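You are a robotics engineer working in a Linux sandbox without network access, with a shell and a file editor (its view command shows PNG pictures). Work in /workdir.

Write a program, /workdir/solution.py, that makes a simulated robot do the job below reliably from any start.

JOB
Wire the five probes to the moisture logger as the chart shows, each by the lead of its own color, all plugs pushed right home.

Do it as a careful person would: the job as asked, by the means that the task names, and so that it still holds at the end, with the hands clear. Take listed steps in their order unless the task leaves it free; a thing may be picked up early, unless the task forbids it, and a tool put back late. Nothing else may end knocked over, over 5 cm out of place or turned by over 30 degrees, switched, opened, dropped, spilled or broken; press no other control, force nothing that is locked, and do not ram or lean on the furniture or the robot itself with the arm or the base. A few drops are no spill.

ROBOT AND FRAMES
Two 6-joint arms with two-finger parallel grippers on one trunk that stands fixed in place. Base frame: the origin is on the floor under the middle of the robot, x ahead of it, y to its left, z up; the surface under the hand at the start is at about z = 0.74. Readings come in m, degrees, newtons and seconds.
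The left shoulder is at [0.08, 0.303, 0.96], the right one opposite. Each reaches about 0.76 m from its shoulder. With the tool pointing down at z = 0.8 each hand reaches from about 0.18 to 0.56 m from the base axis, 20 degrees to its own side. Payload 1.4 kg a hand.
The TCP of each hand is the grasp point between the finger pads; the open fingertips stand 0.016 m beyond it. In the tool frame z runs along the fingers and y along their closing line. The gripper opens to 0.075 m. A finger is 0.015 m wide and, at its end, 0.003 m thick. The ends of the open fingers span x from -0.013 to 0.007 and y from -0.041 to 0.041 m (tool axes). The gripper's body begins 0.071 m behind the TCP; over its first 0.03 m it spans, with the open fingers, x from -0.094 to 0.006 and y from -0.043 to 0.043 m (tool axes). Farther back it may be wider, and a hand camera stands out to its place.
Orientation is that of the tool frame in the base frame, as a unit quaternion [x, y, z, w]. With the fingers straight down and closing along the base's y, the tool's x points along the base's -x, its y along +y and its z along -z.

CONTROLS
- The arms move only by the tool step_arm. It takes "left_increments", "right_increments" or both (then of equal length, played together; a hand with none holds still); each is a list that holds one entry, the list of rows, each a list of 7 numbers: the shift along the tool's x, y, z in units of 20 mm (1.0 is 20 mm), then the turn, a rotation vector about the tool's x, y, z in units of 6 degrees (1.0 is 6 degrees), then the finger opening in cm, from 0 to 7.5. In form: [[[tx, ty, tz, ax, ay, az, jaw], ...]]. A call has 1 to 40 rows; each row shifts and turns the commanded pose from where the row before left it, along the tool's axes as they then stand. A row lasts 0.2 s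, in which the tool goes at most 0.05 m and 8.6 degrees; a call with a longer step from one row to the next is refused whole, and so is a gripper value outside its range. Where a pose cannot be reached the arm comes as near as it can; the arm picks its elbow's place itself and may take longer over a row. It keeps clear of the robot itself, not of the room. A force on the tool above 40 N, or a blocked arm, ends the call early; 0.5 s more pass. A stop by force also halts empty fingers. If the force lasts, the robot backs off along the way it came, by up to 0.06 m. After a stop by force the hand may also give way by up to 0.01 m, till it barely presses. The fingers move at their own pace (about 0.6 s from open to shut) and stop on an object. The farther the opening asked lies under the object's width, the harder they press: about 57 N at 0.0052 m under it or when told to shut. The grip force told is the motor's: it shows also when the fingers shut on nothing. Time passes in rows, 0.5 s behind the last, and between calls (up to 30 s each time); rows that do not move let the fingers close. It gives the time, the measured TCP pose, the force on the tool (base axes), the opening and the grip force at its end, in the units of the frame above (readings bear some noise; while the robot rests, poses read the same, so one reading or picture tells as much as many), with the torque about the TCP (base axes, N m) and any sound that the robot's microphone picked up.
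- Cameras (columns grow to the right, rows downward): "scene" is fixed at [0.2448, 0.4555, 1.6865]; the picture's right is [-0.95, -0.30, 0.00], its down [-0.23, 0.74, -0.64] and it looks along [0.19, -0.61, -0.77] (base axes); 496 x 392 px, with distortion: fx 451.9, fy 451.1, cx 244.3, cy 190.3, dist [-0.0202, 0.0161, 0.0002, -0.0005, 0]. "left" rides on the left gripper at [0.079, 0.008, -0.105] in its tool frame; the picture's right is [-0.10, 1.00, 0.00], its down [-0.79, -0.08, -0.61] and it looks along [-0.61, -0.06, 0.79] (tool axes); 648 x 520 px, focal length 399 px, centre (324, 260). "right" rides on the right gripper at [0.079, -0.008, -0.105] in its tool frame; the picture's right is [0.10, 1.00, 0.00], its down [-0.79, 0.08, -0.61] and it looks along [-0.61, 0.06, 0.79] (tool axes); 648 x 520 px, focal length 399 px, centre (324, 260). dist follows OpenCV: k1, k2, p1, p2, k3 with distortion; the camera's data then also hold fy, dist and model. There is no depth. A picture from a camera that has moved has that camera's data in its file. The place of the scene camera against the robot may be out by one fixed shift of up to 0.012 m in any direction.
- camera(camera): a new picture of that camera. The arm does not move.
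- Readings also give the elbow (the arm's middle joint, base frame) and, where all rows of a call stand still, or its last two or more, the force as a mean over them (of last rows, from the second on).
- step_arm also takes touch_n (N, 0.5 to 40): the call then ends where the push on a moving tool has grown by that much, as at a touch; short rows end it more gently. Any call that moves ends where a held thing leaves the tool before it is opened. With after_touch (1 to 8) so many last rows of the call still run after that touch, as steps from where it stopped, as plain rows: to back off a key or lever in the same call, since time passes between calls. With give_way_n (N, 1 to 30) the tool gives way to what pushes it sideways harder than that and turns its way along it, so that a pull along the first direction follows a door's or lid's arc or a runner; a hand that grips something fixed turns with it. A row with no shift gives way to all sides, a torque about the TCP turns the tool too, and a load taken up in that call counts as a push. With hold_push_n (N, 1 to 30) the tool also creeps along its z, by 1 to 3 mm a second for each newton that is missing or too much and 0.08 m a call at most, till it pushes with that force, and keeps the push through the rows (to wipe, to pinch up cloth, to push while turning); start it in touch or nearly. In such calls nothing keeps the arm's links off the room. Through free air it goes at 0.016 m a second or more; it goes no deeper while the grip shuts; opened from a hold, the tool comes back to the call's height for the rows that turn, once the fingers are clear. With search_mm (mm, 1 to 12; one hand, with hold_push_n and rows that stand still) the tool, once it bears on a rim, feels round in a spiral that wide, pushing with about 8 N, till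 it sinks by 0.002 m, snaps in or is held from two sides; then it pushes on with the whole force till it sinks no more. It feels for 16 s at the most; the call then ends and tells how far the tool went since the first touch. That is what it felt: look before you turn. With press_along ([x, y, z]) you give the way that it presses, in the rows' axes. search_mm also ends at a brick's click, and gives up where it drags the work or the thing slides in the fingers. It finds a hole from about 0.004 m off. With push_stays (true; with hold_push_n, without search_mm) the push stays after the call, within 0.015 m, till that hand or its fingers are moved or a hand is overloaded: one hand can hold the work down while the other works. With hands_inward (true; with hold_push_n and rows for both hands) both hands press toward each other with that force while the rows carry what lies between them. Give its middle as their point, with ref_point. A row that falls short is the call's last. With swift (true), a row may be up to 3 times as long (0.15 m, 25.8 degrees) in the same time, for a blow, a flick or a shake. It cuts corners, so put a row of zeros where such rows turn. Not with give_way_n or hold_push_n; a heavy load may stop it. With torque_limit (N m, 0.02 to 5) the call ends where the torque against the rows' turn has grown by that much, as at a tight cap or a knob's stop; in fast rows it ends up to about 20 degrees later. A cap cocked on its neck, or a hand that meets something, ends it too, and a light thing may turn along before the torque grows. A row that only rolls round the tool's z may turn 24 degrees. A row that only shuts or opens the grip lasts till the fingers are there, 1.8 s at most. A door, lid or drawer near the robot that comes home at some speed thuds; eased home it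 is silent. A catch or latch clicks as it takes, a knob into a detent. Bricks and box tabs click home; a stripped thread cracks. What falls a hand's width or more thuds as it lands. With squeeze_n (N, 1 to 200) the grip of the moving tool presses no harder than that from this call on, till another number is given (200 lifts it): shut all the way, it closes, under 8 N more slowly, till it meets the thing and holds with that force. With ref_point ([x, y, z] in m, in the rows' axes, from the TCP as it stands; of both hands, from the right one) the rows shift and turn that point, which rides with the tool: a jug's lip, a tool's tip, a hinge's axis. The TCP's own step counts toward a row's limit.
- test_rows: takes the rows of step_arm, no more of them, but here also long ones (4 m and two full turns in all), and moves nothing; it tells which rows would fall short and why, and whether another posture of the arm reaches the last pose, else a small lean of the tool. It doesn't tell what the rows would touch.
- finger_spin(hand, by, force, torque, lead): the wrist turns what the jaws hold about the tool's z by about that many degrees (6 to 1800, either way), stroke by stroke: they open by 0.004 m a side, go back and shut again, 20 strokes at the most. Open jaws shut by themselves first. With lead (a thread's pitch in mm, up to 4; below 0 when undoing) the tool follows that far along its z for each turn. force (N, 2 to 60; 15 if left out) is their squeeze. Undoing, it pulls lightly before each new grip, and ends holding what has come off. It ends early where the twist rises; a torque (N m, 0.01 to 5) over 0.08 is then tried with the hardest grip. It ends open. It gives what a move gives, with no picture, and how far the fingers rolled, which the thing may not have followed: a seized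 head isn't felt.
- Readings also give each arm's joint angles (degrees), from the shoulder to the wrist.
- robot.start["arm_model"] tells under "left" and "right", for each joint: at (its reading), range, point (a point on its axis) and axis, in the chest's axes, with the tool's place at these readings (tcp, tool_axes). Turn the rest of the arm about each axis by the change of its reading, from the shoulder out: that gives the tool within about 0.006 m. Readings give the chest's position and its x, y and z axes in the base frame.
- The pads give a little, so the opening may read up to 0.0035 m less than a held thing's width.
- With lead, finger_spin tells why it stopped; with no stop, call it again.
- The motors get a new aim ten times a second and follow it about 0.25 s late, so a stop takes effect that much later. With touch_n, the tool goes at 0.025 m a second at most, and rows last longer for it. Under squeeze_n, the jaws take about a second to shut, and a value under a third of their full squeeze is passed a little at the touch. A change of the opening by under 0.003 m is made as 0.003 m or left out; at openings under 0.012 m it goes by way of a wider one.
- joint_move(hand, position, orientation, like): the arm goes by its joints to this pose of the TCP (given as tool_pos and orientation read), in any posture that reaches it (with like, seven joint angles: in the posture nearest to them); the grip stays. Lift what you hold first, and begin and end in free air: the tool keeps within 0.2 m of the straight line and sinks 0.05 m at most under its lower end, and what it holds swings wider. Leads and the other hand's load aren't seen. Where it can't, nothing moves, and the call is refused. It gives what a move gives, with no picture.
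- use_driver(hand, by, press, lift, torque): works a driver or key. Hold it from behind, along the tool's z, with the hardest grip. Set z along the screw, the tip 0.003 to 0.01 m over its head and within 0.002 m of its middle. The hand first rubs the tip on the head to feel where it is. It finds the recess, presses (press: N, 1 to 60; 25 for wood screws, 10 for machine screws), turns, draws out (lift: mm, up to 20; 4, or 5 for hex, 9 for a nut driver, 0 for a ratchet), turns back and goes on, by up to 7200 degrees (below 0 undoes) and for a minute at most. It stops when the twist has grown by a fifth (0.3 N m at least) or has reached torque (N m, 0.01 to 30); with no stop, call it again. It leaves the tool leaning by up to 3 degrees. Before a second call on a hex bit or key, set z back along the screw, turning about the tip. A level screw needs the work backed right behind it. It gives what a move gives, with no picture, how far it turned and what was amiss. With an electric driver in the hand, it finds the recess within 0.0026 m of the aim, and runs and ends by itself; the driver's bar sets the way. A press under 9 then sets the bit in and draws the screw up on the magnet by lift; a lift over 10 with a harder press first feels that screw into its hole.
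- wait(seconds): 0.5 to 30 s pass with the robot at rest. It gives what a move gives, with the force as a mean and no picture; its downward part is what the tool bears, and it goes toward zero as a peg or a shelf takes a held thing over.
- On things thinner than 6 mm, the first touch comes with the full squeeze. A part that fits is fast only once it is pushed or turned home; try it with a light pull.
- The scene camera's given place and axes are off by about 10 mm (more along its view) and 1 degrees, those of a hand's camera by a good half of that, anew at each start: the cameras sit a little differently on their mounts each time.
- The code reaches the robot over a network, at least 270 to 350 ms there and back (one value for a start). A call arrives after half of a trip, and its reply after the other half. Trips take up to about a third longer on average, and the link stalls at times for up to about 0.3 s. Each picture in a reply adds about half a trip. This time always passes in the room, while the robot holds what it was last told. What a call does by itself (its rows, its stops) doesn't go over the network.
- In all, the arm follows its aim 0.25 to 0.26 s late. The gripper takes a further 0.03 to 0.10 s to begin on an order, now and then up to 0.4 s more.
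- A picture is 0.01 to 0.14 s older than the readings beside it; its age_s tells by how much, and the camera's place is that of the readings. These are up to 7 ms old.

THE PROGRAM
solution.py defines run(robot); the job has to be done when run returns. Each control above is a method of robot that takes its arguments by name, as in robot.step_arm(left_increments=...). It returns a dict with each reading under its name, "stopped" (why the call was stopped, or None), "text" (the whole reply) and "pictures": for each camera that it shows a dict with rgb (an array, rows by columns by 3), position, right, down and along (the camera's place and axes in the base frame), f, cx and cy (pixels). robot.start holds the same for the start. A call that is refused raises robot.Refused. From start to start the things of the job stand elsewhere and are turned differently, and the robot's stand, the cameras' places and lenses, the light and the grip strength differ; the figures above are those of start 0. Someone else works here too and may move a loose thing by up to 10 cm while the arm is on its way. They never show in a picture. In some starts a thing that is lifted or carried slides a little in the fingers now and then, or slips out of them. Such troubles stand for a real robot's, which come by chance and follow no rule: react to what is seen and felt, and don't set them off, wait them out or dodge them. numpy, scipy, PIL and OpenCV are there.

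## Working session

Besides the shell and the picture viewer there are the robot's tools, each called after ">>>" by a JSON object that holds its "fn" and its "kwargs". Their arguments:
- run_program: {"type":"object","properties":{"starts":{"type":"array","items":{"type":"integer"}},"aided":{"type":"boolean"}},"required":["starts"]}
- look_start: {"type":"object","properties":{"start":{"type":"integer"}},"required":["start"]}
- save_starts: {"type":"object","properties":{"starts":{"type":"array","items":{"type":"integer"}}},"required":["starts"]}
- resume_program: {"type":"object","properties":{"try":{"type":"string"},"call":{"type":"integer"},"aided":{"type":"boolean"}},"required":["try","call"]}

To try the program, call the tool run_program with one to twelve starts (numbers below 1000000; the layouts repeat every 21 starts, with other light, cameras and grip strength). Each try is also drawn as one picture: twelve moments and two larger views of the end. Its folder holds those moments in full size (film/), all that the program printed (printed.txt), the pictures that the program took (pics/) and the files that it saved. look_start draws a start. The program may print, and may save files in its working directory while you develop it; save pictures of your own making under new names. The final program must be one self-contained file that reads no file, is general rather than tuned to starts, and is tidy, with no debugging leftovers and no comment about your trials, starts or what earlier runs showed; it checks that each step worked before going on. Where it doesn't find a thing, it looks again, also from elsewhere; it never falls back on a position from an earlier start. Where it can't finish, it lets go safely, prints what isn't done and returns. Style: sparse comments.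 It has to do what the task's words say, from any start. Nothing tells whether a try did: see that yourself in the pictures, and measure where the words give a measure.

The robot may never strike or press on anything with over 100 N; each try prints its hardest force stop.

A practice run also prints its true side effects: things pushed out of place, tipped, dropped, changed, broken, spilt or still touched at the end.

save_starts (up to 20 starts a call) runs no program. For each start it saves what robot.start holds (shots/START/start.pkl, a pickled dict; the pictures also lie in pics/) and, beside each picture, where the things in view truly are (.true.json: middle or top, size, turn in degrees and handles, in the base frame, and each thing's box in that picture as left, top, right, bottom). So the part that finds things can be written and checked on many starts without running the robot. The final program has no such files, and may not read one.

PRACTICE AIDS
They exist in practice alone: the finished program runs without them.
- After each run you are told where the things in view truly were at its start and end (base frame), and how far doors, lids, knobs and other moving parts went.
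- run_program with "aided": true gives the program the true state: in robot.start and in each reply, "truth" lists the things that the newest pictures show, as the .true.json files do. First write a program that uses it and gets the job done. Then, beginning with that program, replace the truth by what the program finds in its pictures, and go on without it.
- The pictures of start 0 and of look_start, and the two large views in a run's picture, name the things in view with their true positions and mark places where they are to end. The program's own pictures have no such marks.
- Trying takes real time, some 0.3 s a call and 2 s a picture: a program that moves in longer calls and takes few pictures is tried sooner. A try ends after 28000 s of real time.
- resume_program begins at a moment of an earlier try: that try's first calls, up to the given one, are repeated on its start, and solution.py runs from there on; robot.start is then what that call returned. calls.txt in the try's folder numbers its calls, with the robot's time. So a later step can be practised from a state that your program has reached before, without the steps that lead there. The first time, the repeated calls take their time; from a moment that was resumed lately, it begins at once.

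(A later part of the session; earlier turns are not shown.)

```bash
cd /workdir && cat src/see.py
```

```text
def find_fingertips(views):
    """The pixels of the open fingertips: what is never table in any of the pictures is finger."""
    warm = np.min([cv2.GaussianBlur(view.warm, (0, 0), 0.8) for view in views], axis=0)
    tips = []
    for left, root in ((150, 130), (370, 470)):
        part = warm[150:300, left:left + 130]
        mask = np.uint8(part > (np.median(part[:15]) + np.median(warm[310:340, root:root + 30])) / 2)
        count, labels, stats, _ = cv2.connectedComponentsWithStats(
            cv2.morphologyEx(mask, cv2.MORPH_OPEN, np.ones((3, 3))))
        if count < 2:
            return None
        v, u = np.nonzero(labels == 1 + stats[1:, 4].argmax())
        tips.append([left + u[v < v.min() + 5].mean(), 150 + v.min()])
    tips = np.array(tips)
    return tips if tips[:, 1].min() > 152 and 180 < norm(tips[0] - tips[1]) < 285 else None


def find_rings(view):
    """The pixels of the middles of the free ports: grey discs on black."""
    points, uv = view.from_above(PORT_Z)
    grey = view.tone.mean(axis=2)
    plan = sample(grey, uv)
    score = cv2.erode(plan * view.shows(points), hoop(6)) - cv2.dilate(plan, hoop(13))
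    found = []
    for centre in points[peaks(cv2.GaussianBlur(score, (0, 0), 1), 0.2, 15)]:
        def outline(x):
            stretch = np.array([[1 + x[2], x[4], 0], [x[4], 1 + x[3], 0], [0, 0, 1]])
            return [centre + flat(x[:3]) + circle(PORT_RADIUS * k) @ stretch for k in (1, 1.01)]

        x, good = fit_outline(view, grey, outline, np.zeros(5), np.array([0.005, 0.005, 0.2, 0.2, 0.1]), (4, 2))
        if good.mean() > 0.75:
            found.append(view.project(centre + flat(x[:3])))
    return np.reshape(found, (-1, 2))


def find_sockets(view):
    """The colour and the pixel of each free socket: an evenly coloured disc with a dark hole."""
    points, uv = view.from_above(SOCKET_Z)
    plan = sample(view.bright, uv)
    low, high = cv2.erode(plan, hoop(6, 10)), cv2.dilate(plan, hoop(6, 10))
    depth = np.maximum(low - cv2.GaussianBlur(plan, (0, 0), 0.8), 0) * (high - low < 0.3) * view.shows(points)
    found = []
    for i, j in zip(*peaks(depth, 0.12, 15)):
        rim = view.project(points[i, j] + circle(0.008, 12))
        colours = [c for c in COLOURS if np.mean(sample(view.shade(c), rim) > 0) > 0.8]
        near = np.s_[max(i - 3, 0):i + 4, max(j - 3, 0):j + 4]
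        if colours:
            found.append((colours[0], np.average(uv[near].reshape(-1, 2), axis=0, weights=depth[near].ravel())))
    return found


def row_of_ports(points):
    """Which of the points are five in a row at the ports' pitch, from the robot's left to its right."""
    for first, last in itertools.permutations(points, 2):
        if first[1] > last[1] and abs(norm(last - first) / (4 * PORT_PITCH) - 1) < 0.15:
            gaps = lengths(np.linspace(first, last, 5)[:, None] - points)
            if gaps.min(axis=1).max() < 0.006:
                return gaps.argmin(axis=1)
    return None


def marks_on(view, centre, axis, along, across=(0,)):
    """Pixels of a grid, given in mm along and across rods, as these face the camera."""
    side = np.cross(axis, centre - view.origin)
    side /= lengths(side)[..., None]
    grid = np.array(list(itertools.product(along, across))) / 1000
    return view.project(centre[..., None, :] + grid[:, :1] * axis[..., None, :] + grid[:, 1:] * side[..., None, :])


def plug_likeness(view, colour, centre, axis):
    """How well the body of a plug at each of these poses fills a patch of its colour: up to 2."""
    tint = view.tint(colour)
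    core = marks_on(view, centre, axis, (-10, -5, 0, 5, 10))
    full = np.maximum(sample(tint, core).mean(axis=-1, keepdims=True), 0.6)

    def share(along, across):
        return np.clip(3 * sample(tint, marks_on(view, centre, axis, along, across)) / full - 1, 0, 1).mean(axis=-1)

    body = share((-12, -6, 0, 6, 12), (-4.5, 0, 4.5)) * np.minimum(
        1.6 * np.mean(sample(view.shade(colour), core) > 0, axis=-1), 1)
    return body + 0.5 * (1 - share((-10, 0, 10), (-9, 9))) + 0.5 * (1 - share((-19, 19), (-5, 5)))


def cylinder_outline(view, centre, axis, radius, half, ends=(-1, 1)):
    sight = centre - view.origin
    across = unit(np.cross(axis, sight))
    bulge = np.cross(axis, across) * np.sign(sight @ axis)
    edge = [(centre + s * half * axis + k * radius * across, k * across)
            for s in np.linspace(-0.85, 0.85, 8) for k in (-1, 1)]
    edge += [(centre + k * half * axis + radius * (np.cos(a) * across + k * np.sin(a) * bulge), k * axis)
             for a in np.radians(np.linspace(40, 140, 8)) for k in ends]
    points, outward = np.array(edge).transpose(1, 0, 2)
    return points, points + 1e-4 * outward


def find_plugs(view, colour, bench, z=TABLE + PLUG_RADIUS):
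    """The middle, the heading of the pin and the score of each plug that lies level at that height."""
    tint = view.tint(colour)
    width = cv2.distanceTransform(np.uint8((view.shade(colour) > -0.05) & (tint > 0.45)), cv2.DIST_L2, 5)
    v, u = peaks(width * view.free, 2, 3)
    points = view.on_plane(np.column_stack([u, v]), z)
    depth = (points - view.origin) @ view.axes[:, 2]
    radius = width[v, u] * depth / view.focal
    points = points[(radius > 0.0036) & (radius < 0.016) & (depth < 0.5) & bench.in_sight(view, points)][:1500]
    axes = circle(1.0, 36)
    centres = points[:, None, None] + np.array([-0.005, 0, 0.005])[:, None, None] * axes
    centres, axes = centres.reshape(-1, 3), np.broadcast_to(axes, centres.shape).reshape(-1, 3)
    score = plug_likeness(view, colour, centres, axes)
    centres, axes, score = centres[score > 1.5], axes[score > 1.5], score[score > 1.5]
    relief, body, pin = (sample(view.bright, marks_on(view, centres, axes, along))
                         for along in ((-22, -20, -18), (-5, 0, 5), (20, 22, 24)))
    score += 0.5 * np.clip((np.minimum(body.mean(axis=1), pin.mean(axis=1)) - relief.min(axis=1)) / 0.8, 0, 1)
    if colour == "white":
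        score -= np.maximum(0.4 - sample(view.table, marks_on(view, centres, axes, (-15, 0, 15), (-13, 13))).mean(axis=1), 0)
    found = []
    while len(score) and score.max() > 2.2 and len(found) < 4:
        centre, axis = centres[score.argmax()], axes[score.argmax()]

        def plug(x):
            return centre + flat(x[:3]) + x[3] * (view.origin - centre) / (view.origin - centre)[2], turn(UP * x[2]) @ axis

        x, good = fit_outline(view, np.clip(tint, 0.1, 0.9),
                              lambda x: cylinder_outline(view, *plug(x), PLUG_RADIUS, PLUG_HALF),
                              np.zeros(4), np.array([0.003, 0.003, 0.15, 0.006]), (5, 3, 2))
        if good.mean() > 0.36 and view.shows(centre + np.outer([-0.022, 0, 0.022], axis)).all():
            found.append((centre + flat(x[:3]), plug(x)[1], score.max(), good.mean()))
        offset = centres - centre
        score[(abs(offset @ axis) < 0.028) & (abs(offset @ np.cross(UP, axis)) < 0.01)] = 0
    return found


def merge_plugs(views, colour, bench):
    """The plugs that these pictures agree on, the surest first."""
    seen = [(centre, axis, (score - 2.1) * (0.3 + edges) * (unit(view.origin - centre)[2] / norm(view.origin - centre)) ** 2)
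            for view in views for centre, axis, score, edges in find_plugs(view, colour, bench)]
    centres, axes, weights = (np.array(part) for part in zip(*seen)) if seen else np.zeros((3, 0))
    plugs = []
    while weights.any() and len(plugs) < 2:
        close = lengths(centres[:, None] - centres) < 0.012
        group = close[(close @ weights).argmax()]
        best = (weights * group).argmax()
        plugs.append((centres[best], axes[best] * np.sign((weights * group) @ axes @ axes[best])))
        weights[group] = 0
    return plugs


def cord_mask(view, colour):
    """The pixels of thin lines of that colour."""
    shade = view.shade(colour)
    image, least = (view.bright, 0.3) if colour == "white" else (shade, 0.1)
    thin = cv2.morphologyEx(image, cv2.MORPH_TOPHAT, cv2.getStructuringElement(cv2.MORPH_ELLIPSE, (15, 15))) > least
    return cv2.morphologyEx(np.uint8(thin & (shade > 0.02) & view.free), cv2.MORPH_OPEN, np.ones((2, 2)))


def find_cord(views, colour, bench, top=0.93, least=1.0):
    """Points of a cord in space: on each ray through it, the place that the other pictures agree on."""
    masks = [cord_mask(view, colour) for view in views]
    gaps = [cv2.distanceTransform(1 - mask, cv2.DIST_L2, 5) for mask in masks]
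    cloud = [np.zeros((0, 3))]
    for view, mask in zip(views, masks):
        uv = np.argwhere(mask)[np.argsort(-cv2.GaussianBlur(np.float32(mask), (0, 0), 2)[mask > 0]), ::-1]
        uv = uv[np.unique(uv // 5, axis=0, return_index=True)[1]]
        points = view.on_plane(uv[:, None], np.arange(TABLE - 0.004, top, 0.003)[:, None])
        others = [(second, gap) for second, gap in zip(views, gaps) if second is not view]
        fits = [second.shows(points) * np.maximum(
            1 - sample(gap, second.project(points)) * lengths(points - second.origin) / second.focal / 0.004, -1)
            for second, gap in others]
        score = sum((np.maximum(fit, 0) for fit in fits), 0 * points[..., 0])
        likely = score > 0.8 * least
        for (second, _), fit in zip(others, fits):
            score[likely] += np.minimum(fit[likely], 0) * bench.in_sight(second, points[likely])
        score[likely] *= bench.in_sight(view, points[likely])
        score[:, 1:-1] = (score[:, :-2] + 2 * score[:, 1:-1] + score[:, 2:]) / 4
        best = points[np.arange(len(uv)), score.argmax(axis=1)]
        cloud.append(best[(score.max(axis=1) > least) & (lengths(best - view.origin) < 0.6)])
    return np.vstack(cloud)


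def trace_cord(cloud, anchor):
    """The points of a cloud that make up one cord, its direction at each, and the way along it to each.

    The way counts from the anchor, or without one from an end.
    """
    nodes, axes, tree = [], [], KDTree(cloud)
    for point in cloud[np.unique(np.rint(cloud / 0.006), axis=0, return_index=True)[1]]:
        near = cloud[tree.query_ball_point(point, 0.014)]
        spread, directions = np.linalg.eigh(np.cov(near.T)) if len(near) > 9 else (np.zeros(3), None)
        if spread[2] > max(3 * spread[1], 0.005 ** 2):
            axes.append(directions[:, 2])
            nodes.append(near.mean(axis=0) + axes[-1] * (axes[-1] @ (point - near.mean(axis=0))))
    if len(nodes) < 5:
        return np.zeros((0, 3)), np.zeros((0, 3)), np.zeros(0)
    count, nodes = len(nodes), np.array(nodes + [anchor] * (anchor is not None))
    gaps = lengths(nodes[:, None] - nodes)
    links = np.where(gaps < 0.014, gaps, minimum_spanning_tree(gaps * (gaps < (0.05 if anchor is None else 0.1))).toarray())
    ways = dijkstra(links, directed=False)
    ways[ways > CORD_LENGTH + 0.04] = -1
    way = ways[ways.max(axis=1).argmax() if anchor is None else -1, :count]
    return nodes[:count][way >= 0], np.array(axes)[way >= 0], way[way >= 0]


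def cord_shift(view, colour, points, across):
    """How far these points of a cord must move across to lie on it in the picture, or None if it is not there."""
    shifts = np.arange(-0.018, 0.0181, 0.0005)
    uv = view.project(points + np.multiply.outer(shifts, across)[:, None])
    score = sample(cv2.GaussianBlur(np.float32(cord_mask(view, colour)), (0, 0), 2), uv).mean(axis=1) - 12 * abs(shifts)
    return shifts[score.argmax()] if score.max() > 0.25 else None


def read_chart(view):
    """The index of each colour's port. The rows run from port 1 down to port 5, each led by a disc of its colour."""
    coloured, discs = [colour for colour in COLOURS if colour != "white"], []
    for colour in coloured:
        width = cv2.distanceTransform(np.uint8((view.shade(colour) > 0) & view.free), cv2.DIST_L2, 5)
        v, u = peaks(cv2.GaussianBlur(width, (0, 0), 1.5), 5, 15)
        discs.append(sorted(zip(u, v, width[v, u]), key=lambda disc: -disc[2])[:5])
    best = -np.inf, None
    for choice in map(np.array, itertools.product(*discs)):
        rays, radius = view.rays(choice[:, :2]), choice[:, 2].mean()
        order = np.argsort(-rays[:, 2] / lengths(rays))
        for gap in range(5) if choice[:, 2].min() > 0.75 * radius else ():
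            rows = np.delete(np.arange(5), gap)
            step, first = np.polyfit(rows, choice[order, :2], 1)
            if lengths(first + np.outer(rows, step) - choice[order, :2]).max() < 0.3 * radius < norm(step) / 7 < radius / 2:
                white = sample(view.tone.min(axis=2), first + gap * step + circle(0.5 * radius, 12)[:, :2]).min()
                if white > best[0]:
                    best = white, {"white": gap, **{coloured[k]: int(row) for k, row in zip(order, rows)}}
    return best[1]


def held_likeness(view, colour, centre, axis):
    """How well the edges of the body, the strain relief and the pin lie on edges of the picture."""
    across = np.cross(axis, centre - view.origin)
    across /= lengths(across)[:, None]
    near = np.cross(axis, across)
    tail_first = np.sum(axis * (centre - view.origin), axis=1) > 0

    def drop(image, inner, outer, angles):
        marks = [(a, r * np.cos(t), r * np.sin(t)) for a, r in (inner, outer) for t in np.radians(angles)]
        values = sample(image, view.project(centre[:, None] + np.array(marks) / 1000 @ np.stack([axis, near, across], axis=1)))
        return values[:, :len(angles)] - values[:, len(angles):]

    def fit(edges):
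        return sum(weight * np.tanh(drop(*edge) / scale).mean(axis=1) for *edge, scale, weight in edges)

    tint, light = np.clip(view.tint(colour), 0, 1), np.log(np.exp(view.bright) - 5)
    arc, wide = np.arange(-50, 51, 20), np.arange(-90, 91, 30)
    from_behind = [(tint, (13.5, 6.5), (14.9, 6.5), arc, 0.4, 3), (light, (-13.8, 4.5), (-14.8, 3.6), arc, 0.7, 2),
                   (light, (-24.2, 2.3), (-22.8, 2.6), wide, 0.7, 1.5)]
    from_ahead = [(tint, (13.5, 6.5), (14.9, 6.5), 180 + arc, 0.4, 3), (tint, (-13.5, 6.5), (-14.9, 6.5), arc, 0.4, 2),
                  (light, (-24.2, 2.3), (-22.8, 2.6), wide, 0.7, 1.5)]
    sides = [(tint, (a, 6), (a, 7), (-90, 90), 0.4, 0.7) for a in (-8, 0, 6, 12)]
    sides += [(light, (a, r + 0.5), (a, r - 0.5), (-90, 90), 0.7, 0.5) for a, r in ((-19, 3.3), (-22.5, 2.8))]
    pin = np.hstack([drop(view.tone, *edge) for edge in (((28, 0), (29.4, 0), (0,)), ((27.2, 1), (28.3, 1.8), (-90, 90)),
                                                         ((25, 1.5), (25, 2.5), (-90, 90)))])
    return np.where(tail_first, fit(from_behind), fit(from_ahead) - 0.5) + fit(sides) + 1.5 * np.tanh(lengths(pin) / 0.4).mean(axis=1)


def find_held(view, colour, least=-10, most=120):
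    """The tip, the axis (in the tool's axes) and the score of a plug held between these angles to the fingers, or None."""
    def plugs(x):
        axis = np.column_stack([np.sin(x[:, 0]), 0 * x[:, 0], np.cos(x[:, 0])])
        return PINCH + x[:, 1:2] * axis + x[:, 2:] * [0, 1, 0], axis

    def best(*ranges):
        x = np.array(list(itertools.product(*ranges)))
        centre, axis = plugs(x)
        score = held_likeness(view, colour, view.p + centre @ view.R.T, axis @ view.R.T)
        return x[score > score.max() - 0.02].mean(axis=0), score.max()

    angles, shifts = np.radians(np.arange(least, most + 1)), np.arange(-0.009, 0.013, 0.0003)
    x, _ = best(angles[::3], shifts[::2], [-0.0006, 0.0006])
    x, _ = best(x[:1], x[1:2], np.linspace(-0.0015, 0.0015, 21))
    x, score = best(angles, shifts, x[2:])
    (centre,), (axis,) = plugs(x[None])
    log('  held', view.n, colour, 'alpha', np.degrees(x[0]).round(1), x[1:3] * 1000, 'score', np.round(score, 1), true_alpha(view, colour))
    return (centre + (PLUG_HALF + PIN_LENGTH) * axis, axis, score) if score > 6.7 else None


def angle_of(plug):
    return np.degrees(np.arctan2(plug[1][0], plug[1][2]))


def level_grid(centre, yaw, half, cell):
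    a, b = np.meshgrid(*(np.arange(-round(h / cell), round(h / cell) + 1) * cell for h in half), indexing="ij")
    return centre + a[..., None] * heading(yaw) + b[..., None] * heading(yaw + 90)


def pattern(view, points, window=True):
    """The fine detail that a picture shows on a level grid, and how far each place of it counts."""
    plan = sample(view.tone, view.project(points))
    seen = cv2.GaussianBlur(np.float32(cv2.erode(np.uint8(view.shows(points)), np.ones((7, 7))) * window), (0, 0), 1.5)
    detail = cv2.GaussianBlur(plan, (0, 0), 1) - cv2.GaussianBlur(plan, (0, 0), 2.5)
    return detail * (seen / np.hypot(lengths(detail), 0.08))[..., None], seen


def match(wide, patch):
    """How well a pattern fits in a wider one, and by how many cells it then lies off the middle."""
    def product(a, b):
        return cv2.matchTemplate(np.float32(a), np.float32(b), cv2.TM_CCORR)

    energy = np.sum(patch[0] ** 2, axis=2)
    shared = product(wide[1] ** 2, energy) + 0.1 * energy.sum()
    score = product(wide[0], patch[0]) / np.sqrt(shared * (abs(product(np.sum(wide[0] ** 2, axis=2), patch[1] ** 2)) + 0.1 * shared))
    i, j = np.add(np.unravel_index(score[1:-1, 1:-1].argmax(), np.subtract(score.shape, 2)), 1)
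    fine = [np.clip((c - a) / max(4 * b - 2 * a - 2 * c, 1e-9), -1, 1) for a, b, c in (score[i - 1:i + 2, j], score[i, j - 1:j + 2])]
    return score[i, j], np.array([i, j]) + fine - np.array(score.shape) // 2


def find_hole(view, guess, reach):
    """The middle of the dark spot nearest to the guess, on the guess's level, or None."""
    points = level_grid(guess, 0, (reach + 0.004,) * 2, 0.0003)
    plan = cv2.GaussianBlur(sample(view.bright, view.project(points)), (0, 0), 1)
    seen = cv2.erode(np.uint8(view.shows(points)), hoop(9)) * (lengths(points - guess) < reach)
    depth = (cv2.erode(plan, hoop(9)) - cv2.dilate(plan, hoop(1, 3))) * seen
    if depth.max() < 0.25:
        return None
    near = lengths(points - points[np.unravel_index(depth.argmax(), depth.shape)]) < 0.0028
    dark = np.maximum(np.median(plan[near]) / 2 + plan[near].min() / 2 + 0.1 - plan[near], 0)
    return np.average(points[near], axis=0, weights=dark)
```

```bash
cd /workdir && cat src/bench.py
```

```text
def outside(a, b):
    return np.hypot(np.maximum(a, 0), np.maximum(b, 0)) + np.minimum(np.maximum(a, b), 0)


class Bench:
    """Where the logger and the probes stand, and which plugs are in."""

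    def __init__(self):
        self.logger = None
        self.sockets = {}
        self.block_yaw = 0.0
        self.wiring = {}
        self.seated = set()
        self.tried = []
        self.plugs = {colour: [] for colour in COLOURS}
        self.cords = {colour: np.zeros((0, 3)) for colour in COLOURS}
        self.places = {colour: [] for colour in COLOURS}
        self.ground = self.chart = self.lid_pattern = None

    def ports(self, logger=None):
        x, y, yaw = self.logger if logger is None else logger
        return np.array([x, y, PORT_Z]) + np.outer(np.arange(-2, 3) * PORT_PITCH, [np.cos(yaw), np.sin(yaw), 0])

    def set_ports(self, points):
        along = points[-1] - points[0]
        self.logger = np.r_[points.mean(axis=0)[:2], np.arctan2(along[1], along[0])]

    def boxes(self):
        """The logger and the wood block: middle, long axis, half length, half width, top."""
        along = heading(np.degrees(self.logger[2]))
        boxes = [(flat(self.logger) - PORT_SETBACK * np.cross(UP, along), along, 0.12, 0.0425, PORT_Z)]
        if "green" in self.sockets:
            boxes.append((flat(self.sockets["green"]), heading(self.block_yaw), 0.07, 0.0475, PROBE_TOP))
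        return boxes

    def lid(self, skew=0, margin=0):
        half = 0.126 + margin, 0.048 + margin
        return level_grid(at_height(self.logger, PORT_Z), np.degrees(self.logger[2]) + skew, half, 0.001)

    def posts(self):
        """All that is round: middle, radius, top."""
        posts = [(hole, 0.008, hole[2] + 0.042) for hole in (self.hole(*key) for key in self.seated)]
        for colour, socket in self.sockets.items():
            posts.append((socket, SOCKET_RADIUS, SOCKET_Z))
            if colour == "white":
                posts += [(socket, 0.029, PROBE_TOP), (socket, 0.052, TABLE + 0.008)]
            elif colour != "green":
                posts.append((socket, 0.05, PROBE_TOP))
        return posts

    def hole(self, colour, end):
        return self.sockets[colour] if end == "probe" else self.ports()[self.wiring[colour]]

    def anchor(self, colour):
        """The top of the one plug of this lead that is in, or None."""
        return next((self.hole(*key) + 0.04 * UP for key in self.seated if key[0] == colour), None)

    def tug(self, colour, place):
        """The cost of the pull on the seated plug of a lead when the other is brought to that place."""
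        span = 0 if self.anchor(colour) is None else norm(flat(place - self.anchor(colour)))
        return 200 * max(span - 0.3, 0) if span < 0.38 else np.inf

    def expect(self, colour, *places):
        """Forget how a lead lay, and note where to look for it."""
        self.plugs[colour], self.cords[colour] = [], np.zeros((0, 3))
        self.places[colour] = [at_height(place, TABLE) for place in places]

    def lead_room(self, colour, points):
        """The distance of points from the other leads."""
        others = [c for c in COLOURS if c != colour]
        plugs = [centre + np.outer([-0.02, 0, 0.02], axis) for c in others for centre, axis in self.plugs[c]]
        return np.minimum(distances(points, [self.cords[c] for c in others]), distances(points, plugs) - 0.01)

    def clearance(self, points, chart=True):
        """The distance of points from the nearest thing on the table."""
        sides = [(lengths((points - middle)[..., :2]) - radius, top) for middle, radius, top in self.posts()]
        for middle, along, long, wide, top in self.boxes():
            a, b = abs((points - middle) @ along) - long, abs((points - middle) @ np.cross(UP, along)) - wide
            sides.append((outside(a, b), top))
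        room = np.min([outside(side, points[..., 2] - top) for side, top in sides], axis=0)
        if chart and self.chart is not None:
            room = np.minimum(room, self.mapped(self.chart, points) + 0.3 * (points[..., 2] - TABLE))
        return room

    def litter_room(self, points, but):
        """The level distance of each set of points from the loose plugs, leaving out the plug at the given place."""
        room = np.ones(len(points))
        for centre, axis in itertools.chain(*self.plugs.values()):
            offset = points - centre
            gap = outside(abs(offset @ axis) - 0.018, abs(offset @ np.cross(UP, axis)) - PLUG_RADIUS).min(axis=1)
            room = np.where(lengths(but - centre) > 0.006, np.minimum(room, gap), room)
        return room

    def walls(self):
        """Places on upright faces to lever a pin against, the way into the face, and how little they are liked."""
        for k, (middle, along, long, wide, top) in enumerate(self.boxes()):
            across = np.cross(UP, along)
            for normal, depth, side, half in ((along, long, across, wide), (across, wide, along, 0.05)):
                for sign, shift in itertools.product((-1, 1), np.linspace(0.0125 - half, half - 0.0125, 7)):
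                    point = middle + sign * depth * normal + shift * side + (top - 0.017) * UP
                    yield point, -sign * normal, 4 * k + 20 * abs(shift)
        for colour, socket in self.sockets.items():
            for angle in range(0, 360, 15) if colour not in ("green", "white") else ():
                yield at_height(socket, PROBE_TOP - 0.017) + 0.05 * heading(angle), -heading(angle), 3

    def in_sight(self, view, points):
        """Whether nothing stands between the camera and these points."""
        rise = (view.origin - points) / (view.origin[2] - points[..., 2:])
        seen = np.min([self.clearance(points + rise * h, False) for h in (0.006, 0.02, 0.035, 0.045, 0.06)], axis=0) > 0
        if self.chart is not None:
            seen &= (self.mapped(self.chart, points) > 0) & (self.mapped(self.ground, points) > -0.03)
        return seen

    @staticmethod
    def mapped(grid, points):
        return sample(grid, (points[..., 1::-1] - MAP_CORNER[::-1]) / MAP_CELL)

    def footing(self, points):
        """How much free table there is round these points."""
        return np.minimum(self.clearance(points), self.mapped(self.ground, points))

    def note(self, view):
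        """Bring the places of the probes and the logger up to date with a picture."""
        for colour, uv in find_sockets(view):
            socket = view.on_plane(uv, SOCKET_Z)
            if (colour, "probe") not in self.seated and norm(socket - view.origin) < 0.4:
                if colour not in self.sockets or 0.01 < norm(socket - self.sockets[colour]) < 0.13:
                    log('  SOCKET MOVED', view.n, colour, socket * 1000)
                    self.sockets[colour] = socket
        self.track_logger(view)

    def shown(self, view, points):
        return view.shows(points) & self.in_sight(view, points) & (lengths(points - view.origin) < 0.42)

    def track_logger(self, view):
        """Find the lid's print in a picture and follow the logger if it has moved. False if it is not found."""
        def fit(skew, reach):
            return (*match(pattern(view, self.lid(skew, reach)), self.lid_pattern), skew)

        if view.shows(self.lid()).mean() < 0.2 or norm(view.origin - self.ports()[2]) > 0.45:
            return False
        score, shift, skew = fit(0, 0.008)
        log('  lid', view.n, round(float(score), 2), shift, 'share', view.shows(self.lid()).mean().round(2))
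        if score < 0.44:
            score, shift, skew = max((fit(skew, 0.11) for skew in range(-30, 31, 3)), key=lambda f: f[0] - abs(f[2]) / 300)
            log('  lid wide', round(float(score), 2), shift, skew)
        if score > 0.44 and (skew or norm(shift) > 6):
            yaw = self.logger[2] + np.radians(skew)
            self.logger = np.r_[self.logger[:2] + (turn(UP * yaw) @ np.r_[shift, 0])[:2] / 1000, yaw]
            log('  LOGGER MOVED', self.logger * 1000)
        return score > 0.44

    def map_table(self, views):
        """Distances to the table's rim and to the foot of the chart, and how the wood block is turned."""
        points = np.dstack(np.meshgrid(*(np.arange(n) * MAP_CELL + c for n, c in zip(MAP_SIZE, MAP_CORNER)),
                                       [TABLE], indexing="ij"))
        bare = np.any([view.shows(points) & (sample(view.table, view.project(points)) > 0.5) for view in views], axis=0)
        disc = cv2.getStructuringElement(cv2.MORPH_ELLIPSE, (9, 9))
        room = self.clearance(points, False)
        top = cv2.morphologyEx(np.uint8(bare | (room < 0.015)), cv2.MORPH_OPEN, np.ones((3, 3)))
        top = cv2.morphologyEx(top, cv2.MORPH_CLOSE, disc)
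        behind = points[..., 0] > self.logger[0] + 0.12
        top[behind & (room < 0.06)] = 1
        labels = cv2.connectedComponents(top)[1]
        top = labels == np.median(labels[room < 0])

        def distance(mask):
            inner, outer = (cv2.distanceTransform(np.uint8(m), cv2.DIST_L2, 5) for m in (mask, ~mask))
            return (inner - outer) * MAP_CELL

        self.ground = distance(top)
        self.chart = distance(top | (points[..., 0] < self.logger[0] + 0.22) | (abs(points[..., 1] - self.logger[1]) > 0.4))
        self.turn_block(views)

    def turn_block(self, views):
        if "green" not in self.sockets:
            return
        rim = np.array([(a * 0.066, b * 0.0435, 0) for a in np.linspace(-1, 1, 13) for b in np.linspace(-1, 1, 9)
                        if max(abs(a), abs(b)) == 1])
        yaws = np.arange(0, 180, 1.5)
        points = at_height(self.sockets["green"], PROBE_TOP) + rim @ turns(UP, np.radians(yaws)).transpose(0, 2, 1)
        misses = sum(np.sum(view.shows(points) & (sample(view.shade("wood"), view.project(points)) < 0), axis=1)
                     for view in views if view.shows(self.sockets["green"]))
        if np.ndim(misses):
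            self.block_yaw = yaws[sum(np.roll(misses, k) * (6 - abs(k)) for k in range(-5, 6)).argmin()]

    def guess_sockets(self, sights):
        middle = self.ports()[2]
        for colour in COLOURS:
            points = np.reshape([view.on_plane(uv, SOCKET_Z) for view, _, sockets, _ in sights
                                 for c, uv in sockets if c == colour], (-1, 3))
            points = points[(lengths(points - middle) < 0.5) & (abs(points[:, 0] - middle[0]) < 0.26)]
            if len(points):
                close = lengths(points[:, None] - points) < 0.04
                self.sockets[colour] = np.median(points[close[close.sum(axis=1).argmax()]], axis=0)

    def calibrate(self, arms, tips, sights, loose):
        """Fit the errors of the arms and cameras together with the places of the ports, sockets and plugs."""
        things = [(c, "socket", socket) for c, socket in self.sockets.items()]
        things += [(c, "plug", centre) for c, plugs in self.plugs.items() for centre, _ in plugs]
        places = np.array([place for _, _, place in things]).reshape(-1, 3)
        marks = []
        for view, rings, sockets, plugs in sights:
            seen = []
            for kind, found, reach in (("socket", sockets, 0.05 if loose else 0.015), ("plug", plugs, 0.02)):
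                for colour, uv in found:
                    gaps = [(norm(view.on_plane(uv, place[2]) - place), k) for k, (*name, place) in enumerate(things)
                            if name == [colour, kind]]
                    if gaps and min(gaps)[0] < reach:
                        seen.append((5 + min(gaps)[1], uv))
            points = view.on_plane(rings, PORT_Z)
            row = row_of_ports(points)
            if row is not None:
                seen += enumerate(rings[row])
            elif not loose:
                gaps = lengths(points[:, None] - self.ports())
                seen += [(gap.argmin(), uv) for gap, uv in zip(gaps, rings) if gap.min() < 0.012]
            if seen:
                marks.append((view, [k for k, _ in seen], np.array([uv for _, uv in seen])))
        errors = np.r_[np.radians([1, 1, 1, 2, 1.5, 3]), [0.01] * 3, np.radians([0.7] * 3), 0.008, 0.004, 0.003]
        spread = np.r_[errors, errors, 0.1, 0.1, 0.3, [0.1] * 2 * len(places)]
        prior = np.r_[np.zeros(30), self.logger, places[:, :2].ravel()]

        @functools.lru_cache(4)
        def cameras(arm, _):
            return {view: arm.eye(*arm.pose(view.q)) for view, _, _ in marks if view.arm is arm}

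        def misses(x):
            arms[0].errors, arms[1].errors, self.logger, places[:, :2] = x[:15], x[15:30], x[30:33], x[33:].reshape(-1, 2)
            points, out = np.vstack([self.ports(), places]), [(x - prior) / spread]
            for view, which, uv in marks:
                view.origin, view.axes = cameras(view.arm, view.arm.errors.tobytes())[view]
                out.append((view.project(points[which]) - uv).ravel())
            for view, uv in tips:
                view.origin, view.axes = view.arm.eye(np.zeros(3), np.eye(3))
                out.append((view.project(FINGERTIPS) - uv).ravel())
            return np.concatenate(out)

        fit = least_squares(misses, np.r_[arms[0].errors, arms[1].errors, prior[30:]], x_scale=spread,
                            loss="soft_l1" if loose else "cauchy", f_scale=2.0, max_nfev=25)
        left = misses(fit.x)[len(prior):]
        self.sockets = dict(zip(self.sockets, places))
        for view, *_ in sights:
            view.place()
        log('calibrated', len(left), np.median(abs(left)).round(2), np.mean(abs(left) > 3).round(2), self.logger * 1000, {c: s[:2] * 1000 for c, s in self.sockets.items()})
        for arm in arms: log(arm.side, np.degrees(arm.errors[:6]), arm.errors[6:9] * 1000, np.degrees(arm.errors[9:12]), arm.errors[12:] * 1000)
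```

```bash
cd /workdir && cat src/plan.py
```

```text
def hand_points():
    """Points on the shut fingers, the gripper's body and the camera (tool axes), and the finger each moves with."""
    z, flank, thick = np.array(FINGER[::-1]).T
    points = []
    for h in np.linspace(0.016, -0.054, 8):
        back = np.interp(h, z, flank)
        points += [(x, sign * np.interp(h, z, thick), h, sign)
                   for x in np.linspace(0.007, back, 2 - int(back / 0.02)) for sign in (-1, 1)]
    points += itertools.product(np.linspace(-0.094, 0.006, 6), np.linspace(-0.05, 0.05, 6), (-0.062, -0.1), [0])
    points += [(x, y, z, 0) for x, z in ((0.03, -0.085), (0.055, -0.088), (0.08, -0.09), (0.1, -0.1), (0.108, -0.125))
               for y in (-0.028, -0.01, 0.01, 0.028)]
    return np.array(points)[:, :3], np.outer(np.array(points)[:, 3], [0, 0.5, 0])


HAND, HAND_OPENS = hand_points()


def hand_at(p, R, opening):
    return p[..., None, :] + (HAND + np.multiply.outer(opening, HAND_OPENS)) @ np.swapaxes(R, -1, -2)


def hand_room(bench, points):
    return np.minimum(bench.clearance(points).min(axis=-1), points[..., HAND[:, 2] < -0.02, 2].min(axis=-1) - TABLE)


def grasp_pose(centre, axis, radius, tilt):
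    """The pose that pinches a level rod with the fingertips down on what it lies on."""
    R = np.stack([axis, np.cross(axis, UP), 0 * axis - UP], axis=-1) @ tilt
    corners = np.array([(x, y * (radius + 0.003), 0.016) for x in (-0.004, 0.007) for y in (-1, 1)])
    up = R[..., 2, :]
    depth = (radius + (up @ corners.T).min(axis=-1)) / up[..., 2]
    return centre - depth[..., None] * R[..., 2], R


def one_rod(centre, axis):
    return centre[None], axis[None], np.zeros(1)


def plan_grasp(arm, bench, rods, radius, angles):
    """The cheapest grasp of one of the rods (middles, axes, costs) at one of the angles (skew, lean, pitch, cost)."""
    centres, axes, costs = (np.repeat(part, len(angles), axis=0) for part in rods)
    tilts = np.tile(Rot.from_euler("ZXY", angles[:, :3], degrees=True).as_matrix(), (len(rods[0]), 1, 1))
    p, R = grasp_pose(centres, axes, radius, tilts)
    above = p - HOVER * R[..., 2]
    margin = np.minimum(arm.margin(p, R), arm.margin(above, R))
    costs = costs + np.tile(angles[:, 3], len(rods[0])) + 0.3 * np.maximum(10 - margin, 0)
    costs += sum(20 * (lengths(centres - centre) < 0.02) for centre in bench.tried)
    order = np.argsort(costs)
    order = order[margin[order] > 2]
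    best = Grasp(np.inf)
    for part in np.split(order, np.arange(100, len(order), 100))[:40]:
        if not len(part) or costs[part[0]] > best.cost:
            break
        for spare, penalty in ((0.018, 0), (0.011, 2)):
            opening = 2 * radius + spare + 0.014 * abs(tilts[part, 0, 1])
            low = hand_at(p[part] + 0.005 * UP * (radius == CORD_RADIUS), R[part], opening)
            room = np.minimum(hand_room(bench, low), hand_room(bench, hand_at(above[part], R[part], opening)))
            room = np.minimum(room, bench.litter_room(low[:, :8], centres[part]) + 0.002)
            total = np.where(room > 0.002, costs[part] + penalty + 600 * np.maximum(0.012 - room, 0), np.inf)
            if total.min() < best.cost:
                k = part[total.argmin()]
                best = Grasp(total.min(), arm, centres[k], axes[k], radius, tilts[k], opening[total.argmin()], angles, k // len(angles))
    return best


def plan_pivot(arm, bench, colour, held, goal, start):
    """The cheapest wall at which a plug, held at that angle to the fingers, can be levered round to the goal."""
    best = np.inf, None
    for point, inward, penalty in bench.walls():
        cost = penalty + (30 if bench.anchor(colour) is None else 10) * norm(flat(point - start)) + bench.tug(colour, point)
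        if cost < best[0]:
            p, R = (np.array(part) for part in zip(*pivot_path(point, inward, held, goal, 0, np.linspace(0, 1, 4))))
            p, R = np.vstack([p, p[:1] - 0.02 * inward, p[-1:] + 0.08 * UP]), R[[0, 1, 2, 3, 0, 3]]
            margin = arm.margin(p, R).min()
            room = hand_room(bench, hand_at(p, R, 0.013)).min() if margin > 3 else 0
            room = min(room, bench.clearance(point - 0.035 * inward) - 0.012)
            cost += 0.3 * max(10 - margin, 0) + 400 * max(0.008 - room, 0)
            if room > 0.002 and cost < best[0]:
                best = cost, (point, inward)
    return best


def leaning(toward, lean):
    """The camera on that side, the fingers pointing down and away from it."""
    return frame(-UP * np.cos(np.radians(lean)) - toward * np.sin(np.radians(lean)), toward)


def pivot_path(point, inward, held, goal, overlap, stages):
    """Poses that carry the pinch up and toward a wall, round the pin's tip, which stays at that point of it."""
    poses = []
    for u in stages:
        slope = np.radians(30 + 55 * u)
        R = leaning(inward, (held - 60) * (1 - u) + (goal - 10) * u)
        pinch = point + inward * (overlap * min(0.3 + 5 * u, 1) - LEVER * np.cos(slope))
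        poses.append((pinch + UP * LEVER * (1.1 * np.sin(slope) - 0.05) - R @ PINCH, R))
    return poses


def plan_seat(arm, bench, hole, plug, trail):
    """The cost and the axes of the best way to hold a plug (tip and axis in the tool's axes) upright over a hole."""
    upright = frame(-UP, unit(arm.base - flat(hole))) @ frame(plug[1], np.array([1.0, 0, 0])).T
    rolls = np.arange(-100, 101, 10)
    R = turns(UP, np.radians(rolls)) @ upright
    p = hole - R @ plug[0]
    margin = np.minimum(arm.margin(p + 0.04 * UP, R), arm.margin(p - 0.04 * UP, R))
    room = bench.clearance(hand_at(p - PIN_LENGTH * UP, R, 0.024)[:, HAND[:, 2] < -0.02]).min(axis=-1)
    costs = abs(rolls) / 60 + 2 * (1 + R[:, :, 0] @ trail) + 0.3 * np.maximum(15 - margin, 0) + 300 * np.maximum(0.02 - room, 0)
    costs[(margin < 2) | (room < 0.002)] = np.inf
    return costs.min(), R[costs.argmin()]


def held_at(angle):
    """The tip and the axis, in the tool's axes, of a plug that points so many degrees away from the fingers."""
    axis = turn([0, np.radians(angle), 0]) @ UP
    return PINCH + (LEVER - 0.002) * axis, axis


def gripped(grasp):
    return held_at(np.sign(grasp.tilt[0, 0]) * np.degrees(np.arccos(grasp.tilt[0, 2])))


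def grasp_angles(skews, leans, pitches, lean_scale, best_pitch=0):
    angles = np.array(list(itertools.product(skews, leans, pitches)), float)
    skew, lean, pitch = angles.T
    return np.column_stack([angles, (5 + abs(lean) / 2) * abs(np.sin(np.radians(skew))) + (lean / lean_scale) ** 2 + abs(pitch - best_pitch) / 15])


ANY_SKEW = (0, 20, -20, 40, -40, 180, 160, -160, 140, -140)
CORD_ANGLES = grasp_angles(ANY_SKEW, (0, 8, -8, 15, -15), (0, 12, -12, 24, -24, -36, -44), 8)
PLUG_ANGLES = grasp_angles(ANY_SKEW, (0, 8, -8, 16, -16, 24, -24, 31, -31), (0, 12, -12, 24, -24, -33, -41, 31), 12)
PIN_FIRST_ANGLES = grasp_angles((0, 12, -12, 25, -25), (0, 6, -6, 12, -12), (-15, -8, 0, 8, 15, 22), 6, 12)


def roll_of(arm):
    p, R = arm.pose()
    return roll_to(arm, p, turn(np.cross(-UP, R[:, 2])).T @ R[:, 0])


def roll_to(arm, p, toward):
    """The roll, within the wrist's range, that turns the camera from the base's side to that side."""
    inward = unit(arm.base - flat(p))
    return np.clip(np.arctan2(np.cross(inward, toward)[2], inward @ toward), -1.88, 1.88)


def hanging_pose(arm, p, roll):
    """The pose at p, or nearer to the base if need be, that leans away from the base no more than it must."""
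    inward = unit(arm.base - flat(p))
    R = turns(np.cross(UP, inward), np.radians(np.arange(121))) @ frame(-UP, turn(UP * roll) @ inward)
    for back in np.arange(0, 0.3, 0.01):
        margin = arm.margin(p + back * inward, R)
        if margin.max() > 4:
            break
    return p + back * inward, R[np.minimum(margin, 12).argmax()]


def glide(arm, start, end, count):
    """Hanging poses from one point and roll to another, starting and ending gently."""
    shares = 0.5 - 0.5 * np.cos(np.linspace(0, np.pi, count + 1)[1:])
    return [hanging_pose(arm, x[:3], x[3]) for x in np.r_[start] + np.outer(shares, np.r_[end] - np.r_[start])]


def dangling(arm, point, roll, plug):
    """The hanging pose at which the cord of a held plug comes down from that point."""
    return hanging_pose(arm, point + 0.06 * flat(hanging_pose(arm, point, roll)[1] @ plug[1]), roll)


def overreach(arm, points):
    return 200 * np.maximum(lengths(points - arm.kin.point[1]) - 0.71, 0)


def lanes(bench, length, gaps, skews, straights=(1,)):
    """Lines of points that lead away from the logger's ends; after a straight part they bend away from the robot."""
    middle, along = bench.boxes()[0][:2]
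    back = np.cross(UP, along)
    sign, gap, shift, skew, straight = np.array(list(itertools.product(
        (-1, 1), gaps, np.linspace(-0.06, 0.06, 9), skews, straights))).T[..., None, None]
    bend = np.radians(skew) + np.clip((np.arange(0, length, LANE_STEP)[:, None] - straight) / 0.07, 0, 1.7)
    steps = LANE_STEP * (sign * np.cos(bend) * along + np.sin(bend) * back)
    tips = middle + sign * (0.12 + gap) * along + shift * back + TABLE * UP
    return tips + np.cumsum(steps, axis=1) - steps


def spot_costs(bench, colour, lines, seats):
    """How awkward it is to plug in a plug that lies pin first at the start of each line.

    seats tells for each arm how awkward the plug's hole is.
    """
    tips, outs, beds = lines[:, 0], (lines[:, 1] - lines[:, 0]) / LANE_STEP, (lines[:, :2] + lines[:, 1:3]) / 2
    tilts = Rot.from_euler("ZY", [(skew, 10) for skew in (0, 20, -20)], degrees=True).as_matrix()
    poses = [grasp_pose(tips + LEVER * outs + PLUG_RADIUS * UP, -outs, PLUG_RADIUS, tilt) for tilt in tilts]
    costs = np.min([min(seat, 30) + np.clip(12 - 0.6 * np.max([arm.margin(*pose) for pose in poses], axis=0), 0, 20)
                    for arm, seat in seats.items()], axis=0)
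    costs += 300 * shortfall(bench.footing(beds).min(axis=1), 0.06)
    costs += 300 * shortfall(bench.lead_room(colour, beds).min(axis=1), 0.035)
    return costs + 30 * lengths(flat(tips - bench.hole(colour, "port"))) + 15 * lengths(flat(tips - bench.hole(colour, "probe")))


def resting_pose(arm, bench, line, plug):
    """The pose and the roll that put a held plug, or else a cord, down at the start of a line; None if there are none."""
    out = unit(line[1] - line[0])
    toward = np.cross(UP, out) * np.sign(out[1]) if plug is None else -out * np.sign(plug[1][0])
    place = line[0] + LEVER * out + 0.02 * UP
    roll = roll_to(arm, place, toward)
    p, R = hanging_pose(arm, place, roll)
    if plug is not None:
        ends = np.array([plug[0], plug[0] - 0.014 * plug[1], plug[0] - 0.045 * plug[1], [0, 0, 0.016]]) @ R[2]
        p[2] = TABLE - np.min(ends - [0, 0.005, 0.005, 0.001])
    if (norm(flat(p - place)) < 0.005 and R[:, 0] @ toward > 0.7 and arm.margin(np.array([p, p + 0.08 * UP]), R).min() > 2
            and hand_room(bench, hand_at(p, R, 0.024)) > 0.004):
        return (p, R), roll
    return None


def plan_place(arm, bench, colour, plug, seats):
    """The best way to put the loose plug of a lead down beside the logger when the other is in."""
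    lines = lanes(bench, 0.2, (0.05, 0.08, 0.12, 0.17, 0.23), range(-75, 76, 25))
    costs = spot_costs(bench, colour, lines, seats) + 60 * shortfall(bench.mapped(bench.ground, lines[:, 3:]).min(axis=1), 0.11)
    best = Lay(np.inf)
    for k in np.argsort(costs):
        if costs[k] > best.cost:
            break
        cost = costs[k] + bench.tug(colour, lines[k, 2])
        rest = resting_pose(arm, bench, lines[k], plug) if cost < best.cost else None
        if rest and cost + 30 * (1 + rest[0][1][2, 2]) < best.cost:
            best = Lay(cost + 30 * (1 + rest[0][1][2, 2]), [rest[0]], rest[1], lines[k, :2])
    return best


def plan_lay(arm, bench, colour, plug, seats):
    """The best way to lay out a whole lead that hangs by one plug, or else by its cord, along the table's front."""
    lines = lanes(bench, LEAD_LENGTH, (0.04, 0.06, 0.09), (-12, 0, 12), (0.2, 0.26, 0.32, 0.38, 0.44))
    slopes = lines + np.outer(LANE_STEP * np.arange(lines.shape[1]) - 0.045, UP)
    costs = spot_costs(bench, colour, lines, seats) + overreach(arm, slopes).max(axis=1) / 2
    for weight, room, wanted in ((300, bench.mapped(bench.ground, lines), 0.08), (200, bench.clearance(lines[:, 3:]), 0.04),
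                                 (200, bench.lead_room(colour, lines), 0.04)):
        costs += weight * shortfall(room.min(axis=1), wanted + 0.03 * (plug is None))
    for k in np.argsort(costs)[:200]:
        rest = resting_pose(arm, bench, lines[k], plug)
        if rest:
            pose, roll = rest
            poses = [hanging_pose(arm, p, roll) if plug is None else dangling(arm, p, roll, plug) for p in slopes[k, :3:-1]]
            return Lay(costs[k], poses + [pose], roll, lines[k])
    return Lay(np.inf)


def beds(bench, colour, end):
    """Lines round one hole of a lead on which its other plug may come to rest: their costs, points and ways out."""
    outs = circle(1.0, 180)
    lines = at_height(bench.hole(colour, end), TABLE) + np.linspace(0.27, 0.42, 6)[:, None] * outs[:, None]
    room = np.minimum(bench.clearance(lines), bench.mapped(bench.ground, lines) - 0.01)
    costs = 300 * shortfall(room.min(axis=1), 0.08) + 200 * shortfall(bench.lead_room(colour, lines).min(axis=1), 0.04)
    costs += 50 * np.maximum(lines[:, 3, 0] - bench.logger[0] - 0.05, 0)
    costs += sum(1.5 * (outs @ unit(flat(bench.hole(*key) - bench.hole(colour, end))) > 0.9) for key in bench.seated)
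    return costs + 15 * lengths(flat(lines[:, 3] - bench.hole(colour, other(end)))), lines, outs


def plan_trail(arm, bench, colour, end, plug):
    """The best way to bring a lead that hangs by one plug down to that plug's hole, the rest trailing on the table."""
    costs, lines, outs = beds(bench, colour, end)
    costs += overreach(arm, lines[:, -1] + 0.45 * UP)
    k, hole = costs.argmin(), bench.hole(colour, end)
    roll = roll_to(arm, hole, -outs[k])
    poses = [dangling(arm, p, roll, plug) for p in np.linspace(lines[k, -1] + 0.45 * UP, hole + 0.12 * UP, 14)]
    return Lay(costs[k], poses, roll, lines[k])


def plan_draw(arm, bench, colour, end, way, side):
    """The best way to lay out the loose plug of a lead whose other plug is in, with the cord held so far from that.

    The loose end leaves the fingers on that side of the tool's x.
    """
    best, foot = Lay(np.inf), at_height(bench.anchor(colour), TABLE)
    for cost, line, out in sorted(zip(*beds(bench, colour, other(end))), key=lambda bed: bed[0])[:40]:
        place = foot + (way - 0.11) * out + 0.035 * UP
        roll = roll_to(arm, place, side * out)
        p, R = hanging_pose(arm, place, roll)
        while hand_room(bench, hand_at(p, R, 0.024)) < 0.01:
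            p = p + 0.01 * UP
        cost += 100 * norm(p - place) + 30 * (1 + R[2, 2])
        if cost < best.cost:
            best = Lay(cost, [hanging_pose(arm, foot + (way - 0.06) * out + 0.15 * UP, roll), (p, R)], roll, line)
    return best


def cord_rods(bench, cord, axes, way, others, best_way):
    """Where a traced cord may be pinched: level rods that point along it, their costs, and the way to each."""
    offsets, further = cord - cord[:, None], way - way[:, None]
    near = lengths(offsets) < 0.02
    sense = np.sum(near * further * np.sum(offsets * axes[:, None], axis=2), axis=1)
    level = flat(axes) * np.where(sense < 0, -1, 1)[:, None]
    room = np.minimum(bench.clearance(cord), cord[:, 2] - TABLE)
    centres = cord - np.outer(np.minimum(room - CORD_RADIUS, 0.012), UP)
    costs = 80 * abs(way - best_way) + 15 * axes[:, 2] ** 2 + 15 * np.any(near & (abs(further) > 0.06), axis=1)
    costs += 1500 * shortfall(distances(centres, others), 0.025)
    some = np.unique(np.rint(cord / 0.015), axis=0, return_index=True)[1]
    return (centres[some], level[some] / lengths(level[some])[:, None], costs[some]), way[some]
```

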